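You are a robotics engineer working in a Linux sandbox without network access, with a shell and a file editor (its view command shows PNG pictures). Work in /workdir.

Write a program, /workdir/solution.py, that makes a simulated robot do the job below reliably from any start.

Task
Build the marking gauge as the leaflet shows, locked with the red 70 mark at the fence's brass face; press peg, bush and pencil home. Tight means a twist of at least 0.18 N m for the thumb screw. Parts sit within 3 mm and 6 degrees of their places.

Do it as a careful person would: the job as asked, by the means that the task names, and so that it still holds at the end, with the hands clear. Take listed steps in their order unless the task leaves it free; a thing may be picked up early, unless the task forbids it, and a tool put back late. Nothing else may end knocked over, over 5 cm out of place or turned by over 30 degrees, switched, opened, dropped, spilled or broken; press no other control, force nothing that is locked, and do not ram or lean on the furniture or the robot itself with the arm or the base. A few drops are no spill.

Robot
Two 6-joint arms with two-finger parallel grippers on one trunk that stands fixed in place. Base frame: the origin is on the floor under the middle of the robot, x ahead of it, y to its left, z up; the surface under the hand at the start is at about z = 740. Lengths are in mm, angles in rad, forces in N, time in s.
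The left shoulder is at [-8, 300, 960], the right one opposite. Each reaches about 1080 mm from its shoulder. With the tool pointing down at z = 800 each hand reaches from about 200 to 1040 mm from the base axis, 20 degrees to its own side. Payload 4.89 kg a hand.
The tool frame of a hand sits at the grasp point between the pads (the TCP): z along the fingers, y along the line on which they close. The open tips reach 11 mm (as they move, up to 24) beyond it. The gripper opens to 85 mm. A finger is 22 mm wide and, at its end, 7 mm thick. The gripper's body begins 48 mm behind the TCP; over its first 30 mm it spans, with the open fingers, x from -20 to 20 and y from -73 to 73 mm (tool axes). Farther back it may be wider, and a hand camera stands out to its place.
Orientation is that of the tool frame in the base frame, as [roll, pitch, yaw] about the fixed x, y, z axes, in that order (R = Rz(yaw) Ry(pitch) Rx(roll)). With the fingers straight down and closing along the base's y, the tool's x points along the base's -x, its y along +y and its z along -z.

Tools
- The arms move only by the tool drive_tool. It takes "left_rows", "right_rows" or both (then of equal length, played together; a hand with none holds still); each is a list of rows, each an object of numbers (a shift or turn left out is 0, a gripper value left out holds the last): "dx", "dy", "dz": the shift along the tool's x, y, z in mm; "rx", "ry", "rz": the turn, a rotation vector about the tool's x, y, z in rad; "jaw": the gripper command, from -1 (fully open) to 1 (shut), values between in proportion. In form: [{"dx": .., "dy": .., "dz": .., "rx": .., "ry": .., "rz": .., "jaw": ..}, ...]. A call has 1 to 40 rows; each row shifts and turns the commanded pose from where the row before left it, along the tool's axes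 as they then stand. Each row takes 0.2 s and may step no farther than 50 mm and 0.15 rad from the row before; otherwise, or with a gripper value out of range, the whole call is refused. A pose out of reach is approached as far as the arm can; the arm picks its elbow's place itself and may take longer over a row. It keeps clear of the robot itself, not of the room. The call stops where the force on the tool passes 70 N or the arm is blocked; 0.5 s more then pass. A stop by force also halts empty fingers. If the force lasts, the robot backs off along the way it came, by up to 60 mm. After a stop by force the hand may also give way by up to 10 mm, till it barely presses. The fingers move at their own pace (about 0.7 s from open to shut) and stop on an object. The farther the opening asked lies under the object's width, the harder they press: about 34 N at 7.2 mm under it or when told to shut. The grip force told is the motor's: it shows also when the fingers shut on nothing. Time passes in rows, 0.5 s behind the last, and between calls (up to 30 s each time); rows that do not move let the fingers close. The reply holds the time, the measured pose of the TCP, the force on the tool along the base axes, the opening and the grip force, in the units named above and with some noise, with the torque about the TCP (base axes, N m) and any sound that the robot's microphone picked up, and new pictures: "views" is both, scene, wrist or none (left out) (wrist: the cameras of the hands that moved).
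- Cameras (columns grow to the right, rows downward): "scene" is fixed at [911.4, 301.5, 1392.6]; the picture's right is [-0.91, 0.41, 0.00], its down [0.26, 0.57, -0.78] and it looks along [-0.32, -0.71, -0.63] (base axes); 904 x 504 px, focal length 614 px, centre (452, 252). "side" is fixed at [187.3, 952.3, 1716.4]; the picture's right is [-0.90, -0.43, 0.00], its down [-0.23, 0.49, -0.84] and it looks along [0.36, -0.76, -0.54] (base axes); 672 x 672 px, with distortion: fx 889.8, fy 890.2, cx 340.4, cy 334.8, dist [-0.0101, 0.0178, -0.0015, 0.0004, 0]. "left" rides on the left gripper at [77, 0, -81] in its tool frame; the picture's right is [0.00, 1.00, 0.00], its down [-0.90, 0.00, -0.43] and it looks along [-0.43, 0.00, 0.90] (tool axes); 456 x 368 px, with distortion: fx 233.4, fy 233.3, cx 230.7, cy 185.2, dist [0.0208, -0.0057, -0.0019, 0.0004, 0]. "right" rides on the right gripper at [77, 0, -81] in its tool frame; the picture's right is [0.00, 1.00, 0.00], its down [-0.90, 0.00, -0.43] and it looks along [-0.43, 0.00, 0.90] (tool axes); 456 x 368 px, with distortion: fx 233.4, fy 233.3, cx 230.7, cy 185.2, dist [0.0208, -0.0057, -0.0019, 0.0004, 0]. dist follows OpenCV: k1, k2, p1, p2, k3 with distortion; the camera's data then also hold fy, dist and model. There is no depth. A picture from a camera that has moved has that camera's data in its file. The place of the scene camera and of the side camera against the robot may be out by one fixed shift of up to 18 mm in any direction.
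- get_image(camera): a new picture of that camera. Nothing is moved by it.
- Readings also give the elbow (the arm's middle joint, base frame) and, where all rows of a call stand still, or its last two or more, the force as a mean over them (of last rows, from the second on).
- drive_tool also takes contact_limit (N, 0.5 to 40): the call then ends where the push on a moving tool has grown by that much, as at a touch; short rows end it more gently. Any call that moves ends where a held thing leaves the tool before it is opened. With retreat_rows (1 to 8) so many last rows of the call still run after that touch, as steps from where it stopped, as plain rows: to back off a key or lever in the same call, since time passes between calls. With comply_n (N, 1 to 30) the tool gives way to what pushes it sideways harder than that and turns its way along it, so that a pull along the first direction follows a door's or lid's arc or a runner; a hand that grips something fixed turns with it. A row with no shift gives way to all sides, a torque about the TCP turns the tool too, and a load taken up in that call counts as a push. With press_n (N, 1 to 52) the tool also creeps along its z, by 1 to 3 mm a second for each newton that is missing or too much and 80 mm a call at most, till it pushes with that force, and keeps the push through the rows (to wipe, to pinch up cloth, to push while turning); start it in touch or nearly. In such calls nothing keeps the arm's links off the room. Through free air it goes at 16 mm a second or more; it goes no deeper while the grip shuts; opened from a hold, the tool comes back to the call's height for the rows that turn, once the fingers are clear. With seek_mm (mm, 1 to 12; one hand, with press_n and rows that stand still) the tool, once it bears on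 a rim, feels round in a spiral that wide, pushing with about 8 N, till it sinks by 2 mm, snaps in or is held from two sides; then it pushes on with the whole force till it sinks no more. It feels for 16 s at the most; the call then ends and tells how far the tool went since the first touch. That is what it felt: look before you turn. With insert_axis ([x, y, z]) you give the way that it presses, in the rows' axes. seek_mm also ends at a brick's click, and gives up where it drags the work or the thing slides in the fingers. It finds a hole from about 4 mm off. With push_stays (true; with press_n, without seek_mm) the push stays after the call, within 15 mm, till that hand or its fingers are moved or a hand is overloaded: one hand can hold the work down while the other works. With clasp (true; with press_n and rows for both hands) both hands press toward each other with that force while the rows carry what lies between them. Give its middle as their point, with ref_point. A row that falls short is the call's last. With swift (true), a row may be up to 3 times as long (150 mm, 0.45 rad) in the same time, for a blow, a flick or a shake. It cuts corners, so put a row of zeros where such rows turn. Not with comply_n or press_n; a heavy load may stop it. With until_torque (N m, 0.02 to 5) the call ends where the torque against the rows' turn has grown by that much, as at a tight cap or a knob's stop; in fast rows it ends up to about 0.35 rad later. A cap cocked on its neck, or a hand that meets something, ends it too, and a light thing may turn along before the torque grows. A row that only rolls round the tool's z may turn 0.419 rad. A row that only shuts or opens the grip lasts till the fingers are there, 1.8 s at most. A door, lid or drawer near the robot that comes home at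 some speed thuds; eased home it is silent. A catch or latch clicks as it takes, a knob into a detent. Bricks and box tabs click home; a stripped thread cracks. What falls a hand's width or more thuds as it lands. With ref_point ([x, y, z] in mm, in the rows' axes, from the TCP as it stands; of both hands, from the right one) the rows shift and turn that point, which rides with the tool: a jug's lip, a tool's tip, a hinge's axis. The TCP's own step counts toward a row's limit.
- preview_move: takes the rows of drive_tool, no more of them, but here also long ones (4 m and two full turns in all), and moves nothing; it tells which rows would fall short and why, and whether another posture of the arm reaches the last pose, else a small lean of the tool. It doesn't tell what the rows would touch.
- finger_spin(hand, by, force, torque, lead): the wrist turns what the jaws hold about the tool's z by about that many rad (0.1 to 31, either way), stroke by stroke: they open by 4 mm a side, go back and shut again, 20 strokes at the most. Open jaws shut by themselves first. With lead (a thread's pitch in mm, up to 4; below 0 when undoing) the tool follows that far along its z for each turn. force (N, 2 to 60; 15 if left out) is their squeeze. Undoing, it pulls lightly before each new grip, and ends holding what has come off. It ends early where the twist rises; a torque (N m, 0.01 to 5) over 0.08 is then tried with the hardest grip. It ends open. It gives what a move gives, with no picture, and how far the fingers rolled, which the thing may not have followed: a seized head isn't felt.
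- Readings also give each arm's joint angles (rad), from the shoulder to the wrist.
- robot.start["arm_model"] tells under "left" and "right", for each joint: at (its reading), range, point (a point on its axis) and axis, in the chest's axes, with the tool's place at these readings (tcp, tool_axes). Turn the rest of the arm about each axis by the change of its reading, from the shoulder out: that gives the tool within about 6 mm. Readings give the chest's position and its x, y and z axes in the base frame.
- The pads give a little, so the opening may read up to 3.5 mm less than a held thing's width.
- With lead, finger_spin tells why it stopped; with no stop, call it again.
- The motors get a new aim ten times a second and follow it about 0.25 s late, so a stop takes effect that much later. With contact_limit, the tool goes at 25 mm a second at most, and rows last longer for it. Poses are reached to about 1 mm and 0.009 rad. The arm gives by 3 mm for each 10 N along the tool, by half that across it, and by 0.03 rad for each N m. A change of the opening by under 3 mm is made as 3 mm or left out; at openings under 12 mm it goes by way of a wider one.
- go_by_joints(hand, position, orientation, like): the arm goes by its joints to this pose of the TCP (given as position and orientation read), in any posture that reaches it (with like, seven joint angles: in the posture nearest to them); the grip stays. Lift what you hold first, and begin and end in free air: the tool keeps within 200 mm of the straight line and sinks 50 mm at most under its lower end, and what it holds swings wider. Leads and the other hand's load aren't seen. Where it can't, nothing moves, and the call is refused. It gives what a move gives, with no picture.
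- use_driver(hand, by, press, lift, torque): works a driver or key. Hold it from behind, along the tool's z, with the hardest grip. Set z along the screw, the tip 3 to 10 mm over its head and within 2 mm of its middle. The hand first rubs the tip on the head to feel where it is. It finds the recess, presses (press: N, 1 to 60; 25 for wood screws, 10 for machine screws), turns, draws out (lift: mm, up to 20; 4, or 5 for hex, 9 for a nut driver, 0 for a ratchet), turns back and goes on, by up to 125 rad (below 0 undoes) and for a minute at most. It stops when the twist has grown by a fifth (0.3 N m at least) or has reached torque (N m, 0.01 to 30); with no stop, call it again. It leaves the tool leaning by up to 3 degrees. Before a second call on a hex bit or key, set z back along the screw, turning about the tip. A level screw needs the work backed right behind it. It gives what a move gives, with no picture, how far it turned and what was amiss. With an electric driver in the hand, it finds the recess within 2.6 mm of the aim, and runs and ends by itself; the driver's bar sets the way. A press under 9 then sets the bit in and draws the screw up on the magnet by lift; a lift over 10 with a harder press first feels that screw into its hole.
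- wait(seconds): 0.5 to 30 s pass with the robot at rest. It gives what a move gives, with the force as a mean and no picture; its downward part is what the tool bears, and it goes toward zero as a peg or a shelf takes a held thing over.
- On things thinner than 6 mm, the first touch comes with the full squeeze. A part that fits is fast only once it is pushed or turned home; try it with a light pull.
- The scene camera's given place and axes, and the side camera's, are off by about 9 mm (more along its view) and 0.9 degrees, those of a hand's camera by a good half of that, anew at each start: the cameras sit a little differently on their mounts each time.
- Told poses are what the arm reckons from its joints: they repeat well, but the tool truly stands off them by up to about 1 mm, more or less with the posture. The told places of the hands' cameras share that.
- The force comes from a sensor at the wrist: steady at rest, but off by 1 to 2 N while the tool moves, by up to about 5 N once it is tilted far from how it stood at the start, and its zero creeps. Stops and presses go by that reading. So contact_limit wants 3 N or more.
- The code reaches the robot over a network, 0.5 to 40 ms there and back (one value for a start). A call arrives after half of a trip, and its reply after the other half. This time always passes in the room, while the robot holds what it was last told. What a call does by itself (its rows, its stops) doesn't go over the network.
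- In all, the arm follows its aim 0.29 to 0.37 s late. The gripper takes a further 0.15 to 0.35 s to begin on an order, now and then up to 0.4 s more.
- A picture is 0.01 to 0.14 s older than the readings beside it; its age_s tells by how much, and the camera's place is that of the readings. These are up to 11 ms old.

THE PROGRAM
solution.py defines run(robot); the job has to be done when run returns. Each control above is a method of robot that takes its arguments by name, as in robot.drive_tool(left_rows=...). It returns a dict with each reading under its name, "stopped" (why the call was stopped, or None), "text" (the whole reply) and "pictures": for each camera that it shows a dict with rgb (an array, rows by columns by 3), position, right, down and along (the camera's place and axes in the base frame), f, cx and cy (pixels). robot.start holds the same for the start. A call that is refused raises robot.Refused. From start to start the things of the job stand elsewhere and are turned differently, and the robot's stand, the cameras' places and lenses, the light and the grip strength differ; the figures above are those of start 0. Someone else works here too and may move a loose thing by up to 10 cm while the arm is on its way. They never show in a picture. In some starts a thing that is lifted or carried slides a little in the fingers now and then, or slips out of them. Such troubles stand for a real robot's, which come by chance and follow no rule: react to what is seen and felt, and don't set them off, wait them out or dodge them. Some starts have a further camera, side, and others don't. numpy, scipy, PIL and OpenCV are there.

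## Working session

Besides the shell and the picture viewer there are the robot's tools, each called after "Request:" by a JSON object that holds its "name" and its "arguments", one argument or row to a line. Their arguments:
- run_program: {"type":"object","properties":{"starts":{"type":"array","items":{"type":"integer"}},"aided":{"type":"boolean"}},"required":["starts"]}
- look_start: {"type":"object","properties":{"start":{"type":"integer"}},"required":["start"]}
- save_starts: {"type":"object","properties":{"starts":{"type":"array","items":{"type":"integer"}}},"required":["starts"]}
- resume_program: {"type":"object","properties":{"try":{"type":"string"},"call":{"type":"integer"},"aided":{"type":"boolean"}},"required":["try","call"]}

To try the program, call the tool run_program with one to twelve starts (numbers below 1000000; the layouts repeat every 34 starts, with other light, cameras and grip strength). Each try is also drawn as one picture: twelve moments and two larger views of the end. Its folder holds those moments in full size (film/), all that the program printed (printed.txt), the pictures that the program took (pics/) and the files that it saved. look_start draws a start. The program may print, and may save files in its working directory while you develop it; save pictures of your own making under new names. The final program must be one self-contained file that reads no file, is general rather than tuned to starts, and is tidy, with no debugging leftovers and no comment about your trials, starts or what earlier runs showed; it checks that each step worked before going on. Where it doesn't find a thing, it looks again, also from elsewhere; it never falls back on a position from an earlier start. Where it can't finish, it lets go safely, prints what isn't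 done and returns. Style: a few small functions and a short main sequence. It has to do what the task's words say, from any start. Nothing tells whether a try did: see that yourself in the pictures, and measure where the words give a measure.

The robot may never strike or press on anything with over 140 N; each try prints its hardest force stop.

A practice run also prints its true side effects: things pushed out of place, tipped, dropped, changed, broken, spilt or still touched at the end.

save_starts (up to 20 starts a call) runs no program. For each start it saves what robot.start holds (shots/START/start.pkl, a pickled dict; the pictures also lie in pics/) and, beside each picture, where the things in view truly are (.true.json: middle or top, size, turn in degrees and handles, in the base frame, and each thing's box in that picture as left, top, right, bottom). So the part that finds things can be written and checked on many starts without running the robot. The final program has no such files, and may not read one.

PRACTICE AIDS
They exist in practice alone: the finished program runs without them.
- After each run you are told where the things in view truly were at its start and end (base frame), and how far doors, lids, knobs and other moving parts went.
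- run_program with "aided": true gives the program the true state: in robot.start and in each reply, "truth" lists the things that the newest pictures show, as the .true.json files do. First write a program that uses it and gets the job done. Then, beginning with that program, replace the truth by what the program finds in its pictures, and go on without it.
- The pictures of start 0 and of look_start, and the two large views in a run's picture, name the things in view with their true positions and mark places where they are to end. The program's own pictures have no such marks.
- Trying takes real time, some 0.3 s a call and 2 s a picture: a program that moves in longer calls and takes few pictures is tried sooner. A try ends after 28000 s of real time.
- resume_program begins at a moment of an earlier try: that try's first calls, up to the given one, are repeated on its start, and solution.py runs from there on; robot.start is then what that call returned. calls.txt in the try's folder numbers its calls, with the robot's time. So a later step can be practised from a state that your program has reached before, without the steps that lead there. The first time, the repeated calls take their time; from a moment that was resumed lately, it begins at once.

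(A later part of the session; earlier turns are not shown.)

```bash
cd /workdir; ls; ls runs | tail -20; wc -l src/*; cat dev/xtumble.py; cat dev/n.sh
```

```text
bench
dev
old
pics
runs
shots
solution.py
src
start0
summ.py
039_start133
039_start135
040_start135
041_start135
042_start108
042_start137
042_start140
042_start141
042_start144
042_start147
042_start149
042_start152
042_start155
042_start163
042_start167
042_start169
043_start140
043_start149
043_start152
043_start155
  172 src/a_geometry.py
  313 src/b_vision.py
  179 src/c_arm.py
  191 src/d_bench.py
  240 src/e_handling.py
  302 src/f_job.py
 1397 total


# ---- tips the fence and the beam over (practice only)
def _tumble(bench):
    k=getattr(bench,'kind',None)
    if k is not None: return
    k=bench.kind=int(abs(bench.parts['fence'][0,3])+abs(bench.parts['beam'][1,3]))%6
    note('TUMBLE',k)
    bring_out(bench,'fence',free_places(bench,'fence',stance=frame(turn=Y*(90 if k%2 else -90)*DEG)))
    bench.lost.add('fence')
    for i in range(2 if k//2==2 else 1):
        roll=np.arctan2(*bench.parts['beam'][2,1:3]); way=np.sign(roll) if i else (1 if k//2 else -1)
        bring_out(bench,'beam',[shifted(p,Z*16) for p in free_places(bench,'beam',stance=frame(turn=X*(roll+way*60*DEG)))])
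        bench.lost.add('beam'); tidy(bench)
STEPS=[STEPS[0],('tumble',_tumble),STEPS[1]]
#!/bin/bash
# n.sh run from to : compact notes
awk -v a=${2:-0} -v b=${3:-99999} '{n=substr($1,2)+0; if ($0 !~ /^\[/ || (n>=a && n<=b)) print}' runs/$1/notes.txt | grep -v "until_torque': 0.1}.*gap [0-9.]* $" | grep -v "contact_limit': 8}.*gap [0-9.]* $" | grep -v "STATE\|  mark \|\] twist" | sed -e "s/ {'foot_top_z.*//; s/; the commanded pose is now the measured one//; s/drive_tool //; s/\.0\b//g; s/  */ /g; s/ M \[[^]]*\]//; s/'contact_limit'/cl/; s/ t[0-9]*\]/]/; s/\(\.[0-9][0-9]\)[0-9]*/\1/g" | cut -c1-${W:-200}
```

```bash
cd /workdir; cat src/a_geometry.py src/b_vision.py
```

```text
"""Builds the marking gauge: fence, beam, thumb screw, stop peg, bush and pencil.

Lengths are in mm. Poses are 4 x 4 matrices in the robot's base frame. Everything is found with
the hand cameras, which are first calibrated on the grain of the bench.
"""
import functools
import itertools

import cv2
import numpy as np
from scipy.optimize import least_squares
from scipy.spatial import cKDTree
from scipy.spatial.distance import cdist
from scipy.spatial.transform import Rotation

X, Y, Z = np.eye(3)
DEG = np.pi / 180


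class Trouble(Exception):
    """A step did not work; the state has to be looked at anew."""


# ---------------------------------------------------------------- geometry

def frame(place=(0, 0, 0), turn=(0, 0, 0)):
    """A pose from a place and a rotation vector or matrix."""
    pose, turn = np.eye(4), np.asarray(turn, float)
    pose[:3, :3] = turn if turn.ndim == 2 else cv2.Rodrigues(turn)[0]
    pose[:3, 3] = place
    return pose


def inv(pose):
    return np.linalg.inv(pose)


def carry(pose, points):
    return np.asarray(points, float) @ pose[:3, :3].T + pose[:3, 3]


def unit(vector):
    return vector / max(np.linalg.norm(vector), 1e-9)


def rotvec(matrix):
    return Rotation.from_matrix(matrix[:3, :3]).as_rotvec()


def angle(a, b):
    return float(np.arccos(np.clip(unit(a) @ unit(b), -1, 1)))


def heading(vector):
    return float(np.arctan2(vector[1], vector[0]))


def shifted(pose, by):
    return frame(by) @ pose


def turned(pose, turn, about):
    """The pose turned by a rotation vector about a point."""
    return frame(about, turn) @ frame(-np.asarray(about, float)) @ pose


def swing(a, b):
    """The shortest turn that takes direction a to b."""
    return unit(np.cross(a, b)) * angle(a, b)


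def down(place=(0, 0, 0), yaw=0, pitch=0):
    """A tool pose that closes level. At yaw 0 its camera is on the robot's side; with a positive
    pitch the fingers point away from the camera's side."""
    return frame(place, Z * yaw) @ frame(turn=Y * (np.pi - pitch))


def box(xs, ys, zs):
    return np.array(list(itertools.product(xs, ys, zs)), float)


def rod(radius, zs, x=0, y=0):
    around = np.linspace(0, 2 * np.pi, 24, endpoint=False)
    return np.array([(x + radius * np.cos(a), y + radius * np.sin(a), z) for z in zs for a in around])


HALF_TURN = frame(turn=Z * np.pi)


# ---------------------------------------------------------------- the parts

class Shape:
    """solids: convex bodies. marks: (outline, colour, side it is seen from or None); the shorter that
    side's vector, the more squarely it has to be faced. seeds: (colour, point, area in mm2) of a patch by which
    the part is first spotted, and the stances in which it then may rest, before any turn about the vertical.
    grips: (point, closing axis or None for any radial one, width)."""

    def __init__(self, solids, marks, seeds, grips=()):
        self.solids, self.marks, self.seeds, self.grips = solids, marks, seeds, grips
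        self.points = np.vstack(solids)
        self.round = len(solids[0]) > 8
        self.bounds = [(solid.min(0), solid.max(0)) for solid in solids]
        steps = [[np.linspace(a, b, 2 + int((b - a) / 12)) for a, b in zip(*bound)] for bound in self.bounds]
        self.skin = np.vstack([rod(xs[-1], zs)[::3] if self.round else box(xs, ys, zs) for xs, ys, zs in steps])

    def distance(self, pose, points):
        local, found = (points - pose[:3, 3]) @ pose[:3, :3], []
        for low, high in self.bounds:
            over = np.maximum(low - local, local - high)
            if self.round:
                over[:, :2] = np.c_[np.hypot(local[:, 0], local[:, 1]) - high[0], over[:, 2] * 0 - 99]
            found.append(np.linalg.norm(np.maximum(over, 0), axis=1) + np.minimum(over.max(1), 0))
        return np.min(found, 0)


def leaning(*degrees, axis=Y):
    return [frame(turn=axis * lean * DEG) for lean in degrees]


def turned_shape(rods, colour, stances, grips, marks=()):
    """A round part: z runs from its tip to its head, and its origin is where it seats."""
    solids = [rod(radius, zs) for radius, zs in rods]
    area = sum(2 * radius * (zs[1] - zs[0]) for radius, zs in rods)
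    middle = sum(radius * (zs[1] ** 2 - zs[0] ** 2) for radius, zs in rods) / area
    marks = [(solid, colour, None) for solid in solids] + list(marks)
    return Shape(solids, marks, [(colour, Z * middle, area, stances)], grips)


HOLES = {'peg': 0, 'pencil': 42, 'bush': 84, 'screw': 126}   # along the holder
HOLDER_HEIGHT = 36
BEAM_HOLE, MARK, FACE = 85, 15, 15   # along the beam from its middle; brass face from the fence's
BEAM_TOP, FENCE_TOP = 9.5, 28        # above their middles
SEATS = {'fence': (0, 0, .8), 'screw': (0, 0, 37.5), 'peg': (-BEAM_HOLE, 0, BEAM_TOP),
         'bush': (BEAM_HOLE, 0, BEAM_TOP), 'pencil': (BEAM_HOLE, 0, 11)}   # in the beam's frame
LOOSE = {'screw': 4}                 # how high over its seat a part stands that is only set in

SHAPES = {
    'fence': Shape(
        [box((-15, 15), (-32.5, 32.5), (-28, 28))],
        [(np.vstack([box((-15, 15), (-32.5, 32.5), (-27, 19)), box((-15, 15), (-30, 30), (-28, 25)),
                     box((-15, 15), (-24, 24), (28,))]), 'walnut', None),
         (rod(7.3, (28,)), 'brass', Z), (rod(4.1, (28,)), 'dark', Z),
         (box((15,), (15, 27), (-25, 22)), 'brass', X), (box((15,), (-27, -15), (-25, 22)), 'brass', X)],
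        [('walnut', (0, 0, 0), 2800, leaning(0, 90))],
        [((0, 0, 10), Y, 65), ((0, 0, 19), X, 30), ((0, 20, 10), X, 30), ((0, -20, 10), X, 30)]),
    'beam': Shape(
        [box((-100, 100), (-11, 11), (-BEAM_TOP, BEAM_TOP))],
        [(box((-100, 100), (-11, 11), (BEAM_TOP,)), 'pale', Z),
         (rod(7.5, (BEAM_TOP,), BEAM_HOLE), 'dark', Z), (rod(4, (BEAM_TOP,), -BEAM_HOLE), 'dark', Z),
         (box((-100, 100), (-11, 11), (-BEAM_TOP, BEAM_TOP)), 'walnut', -Z),
         *((box((-100, 100), [11 * side], (-BEAM_TOP, BEAM_TOP)), 'walnut', Y * side / 4) for side in (1, -1))],
        [('dark', (BEAM_HOLE, 0, BEAM_TOP), 180, leaning(0)), ('walnut', (0, 0, 0), 4400, leaning(90, 180, axis=X))],
        [((x, 0, 0), *across) for across in ((Y, 22), (Z, 19)) for x in (0, 30, -30, 60, -60, 85, -85)]),
    'holder': Shape(
        [box((-20, 20), (-18, 144), (-HOLDER_HEIGHT, 0)), box((-16, 16), (-35, 161), (-HOLDER_HEIGHT, -33))],
        [(box((-20, 20), (-18, 144), (0,)), 'pale', Z),
         (rod(7, (0, 14)), 'black', None), (rod(5, (0, 52), 0, HOLES['pencil']), 'red', None),
         (rod(8, (0,), 0, HOLES['bush']), 'dark', Z), (rod(4.4, (0,), 0, HOLES['screw']), 'dark', Z)],
        [('dark', (0, HOLES['bush'], 0), 200, leaning(0))]),
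    'screw': turned_shape([(13, (0, 12)), (3.7, (-28, 0))], 'brass', leaning(90, 71.6, 180, 0),
                          [((0, 0, 6), None, 26), ((0, 0, -8), Z, 40), ((0, 0, -17), None, 7.5)]),
    'bush': turned_shape([(10.3, (0, 11)), (7.5, (-18, 0))], 'steel', leaning(80.4, 180, 0),
                         [((0, 0, 5.5), None, 21), ((0, 0, -3.5), Z, 29), ((0, 0, -14), None, 15)],
                         [(rod(5.4, (11,)), 'dark', Z), (rod(3, (-18,)), 'dark', -Z)]),
    'peg': turned_shape([(7, (0, 14)), (4, (-16, 0))], 'black', leaning(90, 180, 0),
                        [((0, 0, 9), None, 14), ((0, 0, -1), Z, 30), ((0, 0, -10), None, 8)]),
    'pencil': Shape(
        [rod(5, (-32, 52))],
        [(rod(5, (-11, 52)), 'red', None), (np.vstack([rod(5, (-11,)), rod(1.3, (-27,))]), 'pale', None),
         (rod(1.2, (-27, -32)), 'dark', None)],
        [('red', Z * 20, 630, leaning(90))], [((0, 0, 42), None, 10), ((0, 0, 20), None, 10)]),
}


# ---------------------------------------------------------------- seeing

class View:
    """A picture of a hand camera, with its colours taken relative to the bench's."""

    def __init__(self, picture, tcp, mount, wood=None, hands=()):
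        axes = np.array([picture['right'], picture['down'], picture['along']]).T
        self.told = frame(tcp, Rotation.from_matrix(axes).as_matrix())
        self.pose = self.told @ mount
        self.lens = np.array([[picture['f'], 0, picture['cx'] - .5],
                              [0, picture.get('fy', picture['f']), picture['cy'] - .5], [0, 0, 1]])
        self.dist = np.array(picture.get('dist', np.zeros(5)), float)
        self.log = np.log(cv2.GaussianBlur(picture['rgb'].astype(np.float32), (0, 0), .6) + 8)
        self.wood = np.median(self.log[:240], axis=(0, 1)) if wood is None else wood
        self.colours = colour_maps(self.log - self.wood.astype(np.float32))
        self.free = np.ones(self.log.shape[:2], np.float32)
        for ball in hands:
            depth = self.depth(ball[:3])
            if depth > ball[3] + 10:
                cv2.circle(self.free, self.project(ball[:3]).round().astype(int).tolist(),
                           int(1.1 * picture['f'] * ball[3] / depth + 1), 0, -1)

    def depth(self, points):
        return (points - self.pose[:3, 3]) @ self.pose[:3, 2]

    def project(self, points):
        local = (np.asarray(points, float) - self.pose[:3, 3]) @ self.pose[:3, :3]
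        x, y = (np.clip(local[..., i] / np.maximum(local[..., 2], 1), -2, 2) for i in (0, 1))
        k1, k2, p1, p2, k3 = self.dist
        r = x * x + y * y
        grow = 1 + r * (k1 + r * (k2 + r * k3))
        bent = np.stack([x * grow + 2 * p1 * x * y + p2 * (r + 2 * x * x),
                         y * grow + 2 * p2 * x * y + p1 * (r + 2 * y * y)], -1)
        return bent * np.diag(self.lens)[:2] + self.lens[:2, 2]

    def rays(self, pixels):
        flat = cv2.undistortPoints(np.reshape(pixels, (-1, 1, 2)).astype(float), self.lens, self.dist)
        return np.c_[flat[:, 0], np.ones(len(flat))]


def colour_maps(log):
    """For each colour a map that rises by about 1 from the bench to that colour."""
    light, red, yellow = log.mean(2), log[..., 0] - log[..., 1], log[..., 1] - log[..., 2]
    grey = np.tanh(np.maximum(-(red + yellow), 0) / .16)
    glare = np.clip(-red / .1, 0, 1) * np.clip(light / .15 - 1, 0, 1) * np.clip(1.5 + yellow / .15, 0, 1)
    return {'walnut': np.clip(red / .12, 0, 1) * .8 + np.clip((-light - .5) / .8, 0, 1),
            'brass': np.maximum(np.clip(yellow / .6, 0, 1), glare),
            'red': np.clip((red - np.maximum(yellow, 0) / 2) / .55, 0, 1), 'steel': grey,
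            'black': np.maximum(-light - .2, 0) / .6 + grey * .3,
            'dark': -light / .6, 'pale': light / .3, 'foreign': np.hypot(red / .1, yellow / .13)}


def sample(image, pixels):
    pixels = np.asarray(pixels, np.float32).reshape(len(pixels), -1, 2)
    return cv2.remap(image, pixels[..., 0], pixels[..., 1], cv2.INTER_LINEAR)


def on_level(camera, rays, z):
    """Where rays of a camera meet the level plane at height z."""
    along = rays @ camera[:3, :3].T
    return camera[:3, 3] + along * ((z - camera[2, 3]) / along[:, 2:])


def level_grid(xs, ys, z, step=1):
    x, y = np.meshgrid(np.arange(*xs, step), np.arange(*ys, step), indexing='ij')
    return np.stack([x, y, np.full(x.shape, z)], -1)


def grain_matches(a, b, grid, reach, half=20):
    """Patches of the bench that two views both show: their rays in each, and weights."""
    maps, seen = [], np.ones(grid.shape[:2], bool)
    for view in (a, b):
        pixels = view.project(grid)
        light = sample(view.colours['pale'], pixels)
        maps.append(cv2.GaussianBlur(light, (0, 0), 1) - cv2.GaussianBlur(light, (0, 0), 4))
        seen &= cv2.erode(sample(view.free, pixels), np.ones((9, 9))) > .5
    found, edge = [], half + reach
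    for i, j in itertools.product(*(range(edge, n - edge, 30) for n in seen.shape)):
        patch = np.s_[i - half:i + half + 1, j - half:j + half + 1]
        if not seen[patch].all():
            continue
        likeness = cv2.matchTemplate(maps[1][i - edge:i + edge + 1, j - edge:j + edge + 1],
                                     maps[0][patch], cv2.TM_CCOEFF_NORMED)
        u, v = np.unravel_index(likeness.argmax(), likeness.shape)
        if likeness[u, v] < .7 or min(u, v) == 0 or max(u, v) == 2 * reach:
            continue
        s = likeness[u - 1:u + 2, v - 1:v + 2].astype(float)
        twist = (s[0, 2] + s[2, 0] - s[0, 0] - s[2, 2]) / 4
        sharp = np.array([[2 * s[1, 1] - s[0, 1] - s[2, 1], twist], [twist, 2 * s[1, 1] - s[1, 0] - s[1, 2]]])
        if np.linalg.eigvalsh(sharp)[0] > 1e-3:
            peak = np.linalg.solve(2 * sharp, [s[2, 1] - s[0, 1], s[1, 2] - s[1, 0]]) + (u, v) - reach
            found.append((grid[i, j], grid[i, j] + (*peak, 0), np.linalg.cholesky(5 * sharp).T))
    if found:
        here, there, weights = map(np.array, zip(*found))
        return a, a.rays(a.project(here)), b, b.rays(b.project(there)), weights


def fit_mount(views, mount, xs, ys, top):
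    """The camera's mount and the bench's height at which all views agree about the grain."""
    def misses(guess):
        mount, top = frame(guess[:3], guess[3:6]), guess[6]
        return np.concatenate([
            np.einsum('nij,nj->ni', weights, (on_level(a.told @ mount, from_a, top)
                                              - on_level(b.told @ mount, from_b, top))[:, :2]).ravel()
            for a, from_a, b, from_b, weights in pairs])

    guess = np.r_[mount[:3, 3], rotvec(mount), top]
    for reach, slack in ((18, 1), (6, .3), (3, .2)):
        grid = level_grid(xs, ys, guess[6])
        pairs = [pair for a, b in itertools.combinations(views, 2) if (pair := grain_matches(a, b, grid, reach))]
        if len(pairs) < len(views):
            raise Trouble('too little of the bench is seen to calibrate a camera')
        guess = least_squares(misses, guess, loss='cauchy', f_scale=slack, x_scale=[1] * 3 + [.005] * 3 + [1]).x
        for view in views:
            view.pose = view.told @ frame(guess[:3], guess[3:6])
    if np.median(np.abs(misses(guess))) > .4:
        raise Trouble('the views of the bench do not agree')
    return frame(guess[:3], guess[3:6]), guess[6]


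def hull(pixels):
    """The corners' numbers, and the sides' lengths and outward normals."""
    order = cv2.convexHull(pixels.astype(np.float32), returnPoints=False).ravel()
    sides = np.roll(pixels[order], -1, 0) - pixels[order]
    lengths = np.maximum(np.hypot(*sides.T), 1e-6)
    return order, lengths, sides[:, ::-1] * (1, -1) / lengths[:, None]


def within(pixels, corners, margin):
    order, _, normals = hull(corners)
    return ((pixels @ normals.T - (corners[order] * normals).sum(1)).max(1) < margin) & (len(order) > 2)


def outlines(shape, pose, view, covers=()):
    """The marks' visible edges: colour, points in the part's frame, pixels and normals."""
    marks = [(points, colour, side, view.project(carry(pose, points))) for points, colour, side in shape.marks
             if side is None or unit(carry(inv(pose), view.pose[:3, 3]) - points.mean(0)) @ side > .2]
    for points, colour, side, corners in marks:
        order, lengths, normals = hull(corners)
        ends = np.cumsum(lengths)
        count = int(np.clip(ends[-1] / 3, 12, 90))
        along = (np.arange(count) + .5) * ends[-1] / count
        index = np.searchsorted(ends, along)
        back = ((ends[index] - along) / lengths[index])[:, None]
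        spots = points[order[index]] * back + points[np.roll(order, -1)[index]] * (1 - back)
        pixels, normals = view.project(carry(pose, spots)), normals[index]
        keep = np.minimum(*(sample(view.free, pixels + normals * out)[:, 0] for out in (0, 2))) > .9
        for other in marks:
            if side is None and other[1:3] == (colour, None) and other[0] is not points:
                keep &= ~within(pixels, other[3], 1.5)
        for other, place in covers:
            sight = np.linspace(carry(pose, spots), view.pose[:3, 3], 40)[1:24]
            keep &= other.distance(place, sight.reshape(-1, 3)).reshape(23, -1).min(0) > 1
        if keep.any():
            yield colour, spots[keep], pixels[keep], normals[keep]


def likeness(shape, pose, views, covers=()):
    """From 0 to 1: how much of the part's outline the views show at this pose."""
    total, weight = 0, 1
    for view in views:
        for colour, _, pixels, normals in outlines(shape, pose, view, covers):
            insets = np.array([[1.8], [4]] if colour == 'steel' else [[1.8]])   # steel flanks mirror the bench
            inner = sample(view.colours[colour], pixels[:, None] - normals[:, None] * insets)
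            outer = sample(view.colours[colour], pixels + normals * 1.8)
            total += np.clip((inner - outer) / .5, -.3, 1).mean() * len(pixels) ** .5
            weight += len(pixels) ** .5
    return total / weight


def fit(shape, pose, views, slack, axes=np.eye(4), reaches=(6, 4, 3, 2, 2), covers=()):
    """Moves the pose till its edges lie on those in the views. slack: how far it is likely to be
    off along (mm) and about (degrees) the given axes."""
    slack, axes = np.multiply(slack, [1] * 3 + [DEG] * 3), axes[:3, :3]
    moved = np.zeros(6)
    for reach in reaches:
        normal, pull = np.diag(slack ** -2.), -moved / slack ** 2
        steps = np.arange(-reach, reach + .1, .5)
        for view in views:
            for colour, spots, pixels, normals in outlines(shape, pose, view, covers):
                line = pixels[:, None] + normals[:, None] * steps[:, None]
                fall = (sample(view.colours[colour], line - normals[:, None] * .75)
                        - sample(view.colours[colour], line + normals[:, None] * .75))
                fall = np.maximum(fall, 0) * (sample(view.free, line) > .9) + 1e-6
                best = (np.minimum(fall, .6) + .1 * fall) * np.exp(-.5 * (steps / reach) ** 2)
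                near = fall ** 3 * (np.abs(steps - steps[best.argmax(1), None]) < 1.6)
                miss = (near * steps).sum(1) / near.sum(1)
                weight = np.minimum(fall.max(1) / .3, 1) ** 2 / (1 + (miss / (.35 * reach)) ** 2)
                points = carry(pose, spots)
                ways = [*axes.T, *(np.cross(axis, points - pose[:3, 3]) for axis in axes.T)]
                slope = np.array([((view.project(points + way * 1e-3) - pixels) * normals).sum(1) * 1e3
                                  for way in ways])
                normal += slope * weight @ slope.T
                pull += slope * weight @ miss
        step = np.linalg.solve(normal, pull)
        moved += step
        pose = shifted(turned(pose, axes @ step[3:], pose[:3, 3]), axes @ step[:3])
    return pose


ON_BENCH = (10, 10, .02, .02, .02, 20)
NEARBY = (4, 4, .02, .02, .02, 5)


def resting(name, pose, top):
    """The pose raised or lowered till the part touches the bench."""
    return shifted(pose, Z * (top - carry(pose, SHAPES[name].points)[:, 2].min()))


def patches(view, colour, area, top):
    """Rays to patches of this colour and about this size, with the way they stretch."""
    strength = view.colours[colour]
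    if colour in ('dark', 'black'):
        strength = cv2.morphologyEx(strength, cv2.MORPH_TOPHAT, np.ones((35, 35))) * .6
    mask = cv2.morphologyEx((strength * view.free > .55).astype(np.uint8), cv2.MORPH_OPEN, np.ones((3, 3)))
    count, labels, stats, middles = cv2.connectedComponentsWithStats(mask)
    for i in range(1, count):
        ray = view.rays(middles[i])
        depth = view.depth(on_level(view.pose, ray, top + 15)[0])
        if 0 < depth < 450 and .25 < stats[i, 4] * (depth / view.lens[0, 0]) ** 2 / area < 2.5:
            spread = on_level(view.pose, view.rays(np.argwhere(labels == i)[:, ::-1]), top + 15)
            yield ray, heading(np.linalg.eigh(np.cov(spread[:, :2].T))[1][:, 1])


def nearest(views, place, count):
    """The nearest views that have this place in plain sight."""
    showing = [view for view in views if view.depth(place) > 0
               and sample(view.free, view.project(place + box((-8, 8), (-8, 8), [0]))).min() > .9]
    return sorted(showing, key=lambda view: np.linalg.norm(view.pose[:3, 3] - place))[:count]


def guesses(name, seed, view, ray, stretch, top):
    """Poses that put a seed of the part on this ray. A mere hole does not tell which way the part lies."""
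    shape, (colour, point, _, stances) = SHAPES[name], seed
    turns = np.linspace(0, 2 * np.pi, 120 if colour == 'dark' else 8, endpoint=False)
    for stance, turn in itertools.product(stances, turns):
        pose = resting(name, frame(turn=Z * (stretch + turn)) @ stance, top)
        pose = shifted(pose, on_level(view.pose, ray, carry(pose, point)[2])[0] - carry(pose, point))
        if colour == 'dark':
            yield pose
        elif turn == 0 or not shape.round or abs(pose[2, 2]) < .9:
            yield fit(shape, pose, [view], ON_BENCH, reaches=(6, 4) if shape.round else (18, 12, 6, 4))


def search(name, views, top, trust=lambda place: 1, covers=()):
    """The pose that explains the views best, and its likeness, weighted by the trust in its place."""
    shape, tried = SHAPES[name], []
    for view, seed in itertools.product(views, shape.seeds):
        for ray, stretch in patches(view, seed[0], seed[2], top):
            place = on_level(view.pose, ray, top + 15)[0]
            if (weight := trust(place)) and view in nearest(views, place, 3):
                scored = [(weight * likeness(shape, pose, [view]), weight, pose, view)
                          for pose in guesses(name, seed, view, ray, stretch, top)]
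                tried += sorted(scored, key=lambda guess: -guess[0])[:3]
    best = None, 0
    for _, weight, pose, view in sorted(tried, key=lambda guess: -guess[0])[:12]:
        near = nearest(views, pose[:3, 3], 3) or [view]
        pose = fit(shape, pose, near, ON_BENCH, reaches=(7, 5, 4, 3, 2), covers=covers)
        best = max(best, (pose, weight * likeness(shape, pose, near, covers)), key=lambda found: found[1])
    return best


def reverse(name, pose):
    return pose @ turned(frame(), Z * np.pi, SHAPES[name].points.mean(0))


def rightness(name, pose, views):
    """Below 0 if the views show a wooden part the other way round than this pose has it."""
    if name in ('beam', 'holder'):
        return likeness(SHAPES[name], pose, views) - likeness(SHAPES[name], reverse(name, pose), views)
    lead = 0
    for view, side in itertools.product(views, (1, -1) if name == 'fence' else ()):
        facing = unit(carry(inv(pose), view.pose[:3, 3]) - side * FACE * X)[0] * side
        pixels = view.project(carry(pose, box([side * FACE], (-23, -19, 19, 23), (-15, -5, 5, 15))))
        if facing > .15 and sample(view.free, pixels).min() > .9:
            lead += side * facing * (np.median(sample(view.colours['brass'], pixels)) - .25)
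    return lead


def mark_error(view, beam):
    """How far the red mark has gone past the fence's brass face. If it is hidden, at least 1.5."""
    def peak(profile):
        weights = np.maximum(profile - profile.max() / 2, 0) * (np.abs(xs - xs[profile.argmax()]) < 2)
        return xs @ weights / weights.sum()

    xs = np.arange(MARK + 25, MARK - 20, -.2)
    pixels = view.project(carry(beam, box(xs, np.arange(-9, 10), [BEAM_TOP]))).reshape(len(xs), -1, 2)
    red, green = (np.exp(sample(view.log[..., i], pixels)) for i in (0, 1))
    face = peak(-np.gradient(np.log(np.percentile(red, 85, axis=1)))) + .8   # the view goes a little into the slot
    tint = red / np.median(red[:25]) - green / np.median(green[:25])
    tint = (tint[:, 1:6].mean(1) - tint[:, 11:].mean(1)) * (xs > face - 2)
    note('      mark', round(face, 1), round(peak(tint), 1), round(float(tint.max()), 2))
    return face - peak(tint) if tint.max() > .07 else max(face - MARK - .5, 1.5)


def covered(views, grid):
    """Which points of a level grid the views show, but none as bare wood."""
    seen = np.array([sample(view.free, view.project(grid)) > .9 for view in views])
    wood = np.array([sample(view.colours['foreign'], view.project(grid)) < 1 for view in views])
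    return (seen.any(0) & ~(seen & wood).any(0)).astype(np.uint8)


def border(views, grid):
    """The line at which the bare bench ends along the grid's rows: a point on it, and its direction."""
    mask = cv2.morphologyEx(covered(views, grid), cv2.MORPH_OPEN, np.ones((3, 7)))
    points = grid[np.arange(len(grid)), mask.argmax(1)][mask.any(1)]
    lines = [(a, unit(b - a)) for a, b in itertools.combinations(points[::5], 2)]
    votes = [(np.abs(np.cross(points - point, way)[:, 2]) < 2).sum() for point, way in lines]
    if max(votes, default=0) < len(grid) / 3:
        raise Trouble('the edge of the free bench is not seen')
    return lines[np.argmax(votes)]
```

```bash
cd /workdir; cat src/c_arm.py src/d_bench.py
```

```text
# ---------------------------------------------------------------- the arms

def tip(gap):
    """How far the fingertips reach beyond the TCP."""
    return np.sqrt(55.5 ** 2 - (gap / 2 - 6.3) ** 2) - 31.4


def balls(xs, ys, zs, radius):
    points = box(xs, ys, zs)
    return np.c_[points, np.full(len(points), radius)]


@functools.cache
def hand_balls(gap):
    """The hand as balls (x, y, z, radius) in the tool frame."""
    inner, end = gap / 2, tip(gap)
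    knuckle, joint = np.array([inner + 19, end - 53]), np.array([51 + gap * .1, -62 - gap * .25])
    finger = np.vstack([
        balls(np.linspace(-7.5, 7.5, 4), [inner + 3.5], end - np.linspace(3.5, 36, 7), 3.7),
        balls(np.linspace(-5, 5, 3), [inner + 7], end - np.linspace(11, 41, 6), 5.7),
        balls((-9, 0, 9), [inner + 6], [end - 49], 8), balls((-9, 9), [inner * .6 + 7], [end * .6 - 60], 10),
        *(balls((-8, 8), [y], [z], 12) for y, z in np.linspace(knuckle, joint, 4))])
    return np.vstack([finger, finger * (1, -1, 1, 1), balls([0], (-18, 0, 18), (-66, -80), 20),
                      balls([0], [0], np.arange(-112, -245, -26), 43), balls([-42], (-8, 8), (-88, -108), 17),
                      balls([80], [0], [-94], 22), balls([52], [0], [-108], 12)])


class Arm:
    UPPER, FORE, WRIST, HAND = 425, 392, 100, 242   # link lengths; HAND: from the wrist to the TCP
    SPIN = 2.95                                     # range of the last joint, less a margin

    def __init__(self, robot, side):
        self.robot, self.side = robot, side
        self.base = np.add(robot.start['chest position'], robot.start['arm_model'][side]['point'][0])
        self.inward = 1 if side == 'right' else -1
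        self.read(robot.start)
        self.aim, self.wood, self.top = self.pose, None, 740.
        self.load = {}   # the parts in the hand, with their poses in the tool frame
        self.other, self.snapped = None, False
        picture = robot.start['pictures'][side]
        self.mount = frame(np.array([picture['right'], picture['down'], picture['along']])
                           @ (picture['position'] - self.pose[:3, 3]))

    def read(self, reply):
        self.pose = frame(reply[self.side + '_position'],
                          Rotation.from_euler('xyz', reply[self.side + '_orientation']).as_matrix())
        self.gap = reply[self.side + '_finger_gap']
        self.force = np.array(reply[self.side + '_force'])
        self.torque = np.array(reply[self.side + '_wrist_torque'])
        return reply

    def wrist(self, place, along):
        """The wrist's middle, the way its link points and the normal of the arm's plane."""
        middle = place - self.HAND * along
        out = middle - self.base
        turn = heading(out) - self.inward * np.arcsin(134 / max(np.hypot(*out[:2]), 135))
        normal = np.array([-np.sin(turn), np.cos(turn), 0])
        return middle, unit(np.cross(along, normal)), normal * self.inward

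    def spin(self, tool):
        link = self.wrist(tool[:3, 3], tool[:3, 2])[1]
        return np.arctan2(link @ tool[:3, 1], -link @ tool[:3, 0])

    def links(self, tool):
        """The arm as balls when the tool is at this pose, and the share of its range that this takes."""
        middle, link, normal = self.wrist(tool[:3, 3], tool[:3, 2])
        end, shoulder = middle - self.WRIST * link, self.base + 134 * normal
        span = np.linalg.norm(end - shoulder)
        strain = max(215 / span, span / 808, abs(self.spin(tool)) / self.SPIN, abs(tool[:3, 2] @ normal) / .9)
        way, part = unit(end - shoulder), (self.UPPER ** 2 - self.FORE ** 2 + span ** 2) / (2 * span)
        elbow = shoulder + part * way + np.sqrt(max(self.UPPER ** 2 - part ** 2, 0)) * unit(Z - way[2] * way)
        tubes = [(middle + 20 * link, end, 45, 4), (end + 15 * normal, end - 147 * normal, 47, 5),
                 (end - 127 * normal, elbow - 127 * normal, 45, 6), (elbow, elbow - 135 * normal, 62, 3)]
        return np.array([(*(a + (b - a) * i / (n - 1)), radius) for a, b, radius, n in tubes for i in range(n)]), strain

    def hand(self, tool=None, gap=None):
        body = hand_balls(round(self.gap if gap is None else gap))
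        return np.c_[carry(self.pose if tool is None else tool, body[:, :3]), body[:, 3]]

    def line(self, start, end, step=45, turn=.13):
        """Poses on the way from start to end; the last joint turns evenly and so stays in its range."""
        first, last, tilt = self.spin(start), self.spin(end), swing(start[:3, 2], end[:3, 2])
        if np.linalg.norm(rotvec(inv(start) @ end)) < .3:
            last = first + (last - first + np.pi) % (2 * np.pi) - np.pi
        count = max(1, int(np.ceil(np.linalg.norm(end[:3, 3] - start[:3, 3]) / step)),
                    int(np.ceil(abs(last - first) / turn)))
        while True:
            poses = [start]
            for share in np.arange(1, count) / count:
                place = start[:3, 3] + share * (end[:3, 3] - start[:3, 3])
                along = frame(turn=tilt * share)[:3, :3] @ start[:3, 2]
                link = self.wrist(place, along)[1]
                poses.append(frame(place, np.array([-link, np.cross(link, along), along]).T)
                             @ frame(turn=Z * (first + share * (last - first))))
            poses.append(end)
            if all(np.trace(a[:3, :3].T @ b[:3, :3]) > 1 + 2 * np.cos(turn * 1.05) for a, b in zip(poses, poses[1:])):
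                return poses[1:]
            count += 1 + count // 6

    def drive(self, rows, **options):
        """Plays rows and tells why they were stopped, if they were."""
        reply = self.robot.drive_tool(**{self.side + '_rows': rows}, **options)
        stopped = self.other.read(self.read(reply))['stopped']
        self.snapped |= 'heard: snap' in reply['text']
        if stopped:
            self.aim, self.other.aim = self.pose, self.other.pose
        if self.load and (self.gap < 3 or 'left the tool' in (stopped or '')):
            self.gap = 0
            raise Trouble(f'the {[*self.load][0]} has slipped out of the fingers')
        return stopped

    def follow(self, poses, **options):
        steps = [inv(a) @ b for a, b in zip([self.aim] + poses, poses)]
        rows = [dict(zip(('dx', 'dy', 'dz', 'rx', 'ry', 'rz'), np.r_[step[:3, 3], rotvec(step)].round(6).tolist()))
                for step in steps]
        self.aim = poses[-1]
        for first in range(0, len(rows), 40):
            if stopped := self.drive(rows[first:first + 40], **options):
                return stopped

    def move(self, *stations, step=45):
        """Goes through free air."""
        poses = [self.aim]
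        for station in stations:
            poses += self.line(poses[-1], station, step) + [station]
        stopped = self.follow(poses[1:])
        if stopped or np.linalg.norm(self.pose[:3, 3] - self.aim[:3, 3]) > 12:
            self.aim = self.pose
            raise Trouble(f'the {self.side} arm did not get through: {stopped or "it fell short"}')

    def settle(self, target, point=(0, 0, 0), within=.5):
        """Corrects the pose till a point of the tool is where it should be."""
        for _ in range(4):
            miss, twist = carry(target, point) - carry(self.pose, point), rotvec(target @ inv(self.pose))
            if np.linalg.norm(miss) < within and np.linalg.norm(twist) < .009:
                break
            twist *= np.linalg.norm(twist) > .007
            self.move(shifted(turned(self.aim, twist, carry(self.aim, point)), miss))
        self.aim = target

    def feel(self, target, force=5, step=3):
        """Goes gently towards the target, and tells whether it touched something on the way."""
        return bool(self.follow(self.line(self.aim, target, step), contact_limit=force))

    def seek(self, way):
        """Bearing lightly on a rim, feels round for the hole."""
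        self.drive([{}] * 3, press_n=8, seek_mm=4, insert_axis=(way @ self.pose[:3, :3]).tolist())
        self.aim = self.pose

    def twist(self, by, step=.4, **options):
        """Turns about the tool's axis, and tells whether that was stopped."""
        count = int(abs(by) / step) + 1
        return bool(self.follow([self.aim @ frame(turn=Z * by * (i + 1) / count) for i in range(count)], **options))

    def grip(self, gap):
        self.drive([{'jaw': float(np.clip(1 - gap / 42.5, -1, 1))}])

    def ease(self):
        """Opens the fingers for a moment, so that what they hold comes to stand on its own."""
        self.grip(self.gap + 8)
        self.grip(0)

    def look(self):
        picture = self.robot.get_image(camera=self.side)['pictures'][self.side]
        hands = np.vstack([arm.hand() for arm in (self, self.other)])
        return View(picture, self.pose[:3, 3], self.mount, self.wood, hands)

    def calibrate(self, x, y, yaw):
        """Finds the camera's true mount and the bench's height from views of the bench around x, y."""
        views = []
        for height, turn, pitch in ((200, -70, 0), (200, 70, 0), (130, 70, 0), (130, 0, 28), (130, 0, 0),
                                    (130, 0, -32), (130, -70, 0), (200, 0, 0)):
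            self.move(down((x, y, self.top + height), yaw + turn * DEG, pitch * DEG))
            views.append(self.look())
        self.mount, self.top = fit_mount(views, self.mount, (x - 180, x + 180), (y - 200, y + 200), self.top)
        self.wood = np.median([view.wood for view in views], 0)
        return views


# ---------------------------------------------------------------- the bench

class Bench:
    """What is where, and how the hands get about between it."""
    LEAFLET_LEAN, CLUTTER_HEIGHT = 57 * DEG, 62
    LEFT_REST = (450, 300, 1050)

    def __init__(self, robot):
        self.robot = robot
        self.left, self.right = Arm(robot, 'left'), Arm(robot, 'right')
        self.left.other, self.right.other = self.right, self.left
        self.top = self.right.top
        self.parts = {}       # where the parts were last seen or left
        self.mounted = {}     # those that ride on the beam, with their heights over their seats
        self.lost = set()     # those that have to be looked for
        self.tried = []       # the directions of the grips that have just missed
        self.planes = []      # wall and leaflet, as point and normal
        self.clutter = None   # the spots where other things stand

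    def workplace(self):
        """Where the fence is to stand, with its brass face to the left."""
        return frame((self.parts['holder'][0, 3] - 330, -230, self.top + FENCE_TOP), Z * 90 * DEG)

    def seat(self, name, height=0):
        return self.pose('beam') @ frame(SEATS[name] + Z * height)

    def pose(self, name):
        if name in self.mounted:
            return self.seat(name, self.mounted[name])
        for arm in (self.left, self.right):
            if name in arm.load:
                return arm.pose @ arm.load[name]
        return self.parts[name]

    def covers(self, name):
        """The parts that may hide this one."""
        place = self.pose(name)[:3, 3] if name in self.parts else None
        return [(SHAPES[other], self.pose(other)) for other in self.parts if other != name
                and (place is None or SHAPES[other].distance(self.pose(other), place[None]) < 110)]

    def space(self, balls, without=()):
        """How much room these balls have to spare."""
        points, radius = balls[:, :3], balls[:, 3]
        gaps = [] if 'bench' in without else [points[:, 2] - self.top - 1.5]
        gaps += [(points - point) @ normal - 2.5 - radius / 4 for point, normal in self.planes]
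        gaps += [SHAPES[name].distance(self.pose(name), points) - 1.5 for name in self.parts if name not in without]
        if self.clutter:
            above = np.maximum(points[:, 2] - self.top - self.CLUTTER_HEIGHT, 0)
            gaps.append(np.hypot(self.clutter.query(points[:, :2], distance_upper_bound=100)[0], above) - 6)
        return (np.min(gaps, 0) - radius).min()

    def room(self, arm, tool, gap=None, load=None, without=(), limit=1):
        """How much room the arm and its load have to spare with the tool at this pose."""
        links, strain = arm.links(tool)
        if strain > limit:
            return -99
        body, other, without = np.vstack([arm.hand(tool, gap), links]), arm.other, (*arm.load, *without)
        beside = np.vstack([other.hand(), other.links(other.pose)[0]])
        rooms = [self.space(body, without),
                 (cdist(body[:, :3], beside[:, :3]) - body[:, 3:] - beside[:, 3]).min() - 24]
        for name, pose in (arm.load if load is None else load).items():
            skin = carry(tool @ pose, SHAPES[name].skin)
            rooms.append(self.space(np.c_[skin, np.zeros(len(skin))], without))
        return min(rooms)

    def routes(self, arm, start, target):
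        """Lists of stations between two poses, the lowest first. A load goes round things rather than over them."""
        x, y = self.parts['holder'][:2, 3]
        corners = box(np.r_[start[0, 3], x - np.arange(20, 400, 60)], y + np.arange(0, 480, 60), [0])
        corners = sorted(corners, key=lambda corner: cdist([corner], [start[:3, 3], target[:3, 3]]).sum())
        turns = [[start], [target], [start, target]] if arm.load else []
        detours = [[frame(corner, pose[:3, :3]) for pose in poses] for corner in corners for poses in turns]
        middle = down((x - 250, -230 * arm.inward, 0), arm.inward * 30 * DEG)
        yield []
        for ways in ([[], *detours], [[middle]]):
            for rise, way in itertools.product((0, 20, 45, 80, 120), ways):
                level = max(start[2, 3], target[2, 3]) + rise
                yield [shifted(pose, Z * (level - pose[2, 3])) for pose in (start, *way, target)]

    def go(self, arm, target):
        """Takes the tool to the target by the lowest free way. Only near its ends may that be as narrow as they are."""
        def free(pose):
            near = [room - slack + np.linalg.norm((pose - end)[:2, 3]) / 10 for end, room in ends]
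            return self.room(arm, pose, limit=limit) > min(wish, *near)

        start = arm.aim
        limit = max(1, arm.links(start)[1], arm.links(target)[1]) + .005
        ends = [(end, self.room(arm, end, limit=limit)) for end in (start, target)]
        for wish, slack in ((5 if arm.load else 12, 1), (3, 3)):
            for route in self.routes(arm, start, target):
                if all(free(pose) for a, b in zip([start, *route], [*route, target]) for pose in arm.line(a, b, 15)):
                    return arm.move(*route, target, step=22 if arm.load else 45)
        raise Trouble(f'no free way for the {arm.side} arm')

    def park(self, arm):
        self.go(arm, down(self.LEFT_REST if arm is self.left else (self.parts['holder'][0, 3] - 100, -380, 1000)))

    def explore(self):
        """Calibrates the cameras and finds the holder, the room's limits and all parts."""
        left, right = self.left, self.right
        self.parts, self.planes, self.clutter = {}, [], None
        left.move(down(self.LEFT_REST))
        right.move(down((560, -300, 1010)))
        views = right.calibrate(560, -280, 0)
        self.top = left.top = right.top
        self.find_holder(views[-1:])
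        views = self.scan()
        self.find_limits(views)
        self.park(right)
        x = self.parts['holder'][0, 3] - 270
        left.move(down((x, -100, 1000)))
        left.calibrate(x, -100, -30 * DEG)
        self.park(left)
        self.lost = {name for name in ('fence', 'beam', 'screw', 'bush') if not self.find(name, views)}

    def find_holder(self, views):
        for x, y in ((640, -330), (720, -400), (720, -240), (560, -400)):
            self.right.move(down((x, y, 1020)))
            views.append(self.right.look())
            holder, score = search('holder', views, self.top)
            if score > .5:
                self.parts['holder'] = reverse('holder', holder) if rightness('holder', holder, views) < 0 else holder
                return
        raise Trouble('the holder is not found')

    def find_limits(self, views):
        """Measures the holder closely, and the wall, the leaflet and the other things around it."""
        holder = self.parts['holder']
        holder = fit(SHAPES['holder'], holder, nearest(views, carry(holder, Y * HOLES['bush']), 3), ON_BENCH)
        self.parts = {'holder': holder, **{name: holder @ frame(Y * HOLES[name]) for name in ('peg', 'pencil')}}
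        x, y = holder[:2, 3]
        point, way = border(views, level_grid((x - 280, x + 40), (y - 230, y - 50), self.top, 2)[:, ::-1])
        self.planes.append((point, np.cross(Z, way)))
        point, way = border(views, level_grid((x + 40, x + 200), (y + 40, y + 360), self.top, 2).swapaxes(0, 1))
        self.planes.append((point, np.cross(Z, way) * np.sin(self.LEAFLET_LEAN) + Z * np.cos(self.LEAFLET_LEAN)))
        grid = level_grid((x - 300, x + 100), (y + 475, y + 640), self.top, 3)
        self.clutter = cKDTree(grid[cv2.morphologyEx(covered(views, grid), cv2.MORPH_OPEN, np.ones((2, 2))) > 0, :2])

    def scan(self, places=None, aside=0):
        """Views from above. The places count from the holder, and by default cover the whole bench."""
        whole = [(dx, dy) for dx, way in ((-10, 1), (-190, -1), (-360, 1)) for dy in (80, 220, 360)[::way]]
        x, y, views = *self.parts['holder'][:2, 3], []
        for dx, dy in places or whole:
            tool = down((x + dx - aside, y + dy + aside, self.top + 190))
            if self.room(self.right, tool) > 10:
                self.go(self.right, tool)
                views.append(self.right.look())
        return views

    def recover(self, name):
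        """Looks for a lost part around its last place, and then everywhere."""
        x, y = (self.parts.get(name, self.parts['holder']) - self.parts['holder'])[:2, 3]
        around = [(min(x, -100) + dx, max(y, 130) + dy) for dx, dy in ((100, -50), (100, 50), (0, 50), (0, -50))]
        views = [self.right.look()] if self.tried else []   # the close view of a grip that has just missed
        for places, aside, enough in ((around, 0, .7), (None, 0, .62), (None, 70, .55)):
            views += self.scan(places, aside)
            if self.find(name, views, enough):
                return self.lost.discard(name)

    def trust(self, name, place):
        """How far a sighting of a part on the bench at this place is to be believed."""
        holder = self.parts['holder']
        if SHAPES['holder'].distance(holder, place[None]) < 0 or any((place - at) @ out < 0 for at, out in self.planes):
            return 0
        x, y, _ = place - holder[:3, 3]
        return .68 if y > 470 and x > -240 and SHAPES[name].round else 1   # the other things hold look-alikes

    def find(self, name, views, enough=.62):
        """Searches the views for a part on the bench, on top of another thing, or in one of its holes."""
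        def on_top(place):
            return other.distance(pose, np.r_[place[:2], pose[2, 3]][None]) < 3

        shape, covers = SHAPES[name], [(SHAPES[other], self.pose(other)) for other in self.parts if other != name]
        found = [search(name, views, self.top, functools.partial(self.trust, name), covers)]
        for other, pose in covers:
            if shape.round and not other.round:
                found.append(search(name, views, carry(pose, other.points)[:, 2].max(), on_top, covers))
        holes = [self.parts['holder'] @ frame(Y * HOLES[name])] if name in ('peg', 'pencil') else []
        for pose in holes + ([self.seat(name, LOOSE.get(name, 0))] if self.mounted else []):
            if near := nearest(views, pose[:3, 3], 3):
                pose = fit(shape, pose, near, NEARBY, covers=covers)
                found.append((pose, likeness(shape, pose, near, covers)))
        pose, score = max(found, key=lambda option: option[1])
        note('found', name, desc(name, pose), [round(float(option[1]), 2) for option in found]); truth(name)
        if score > enough:
            self.parts[name] = reverse(name, pose) if rightness(name, pose, views) < 0 else pose
            if self.mounted and np.linalg.norm((pose - self.seat(name))[:3, 3]) < 9 and pose[2, 2] > .9:
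                self.mounted[name] = LOOSE.get(name, 0)
        return score > enough
```

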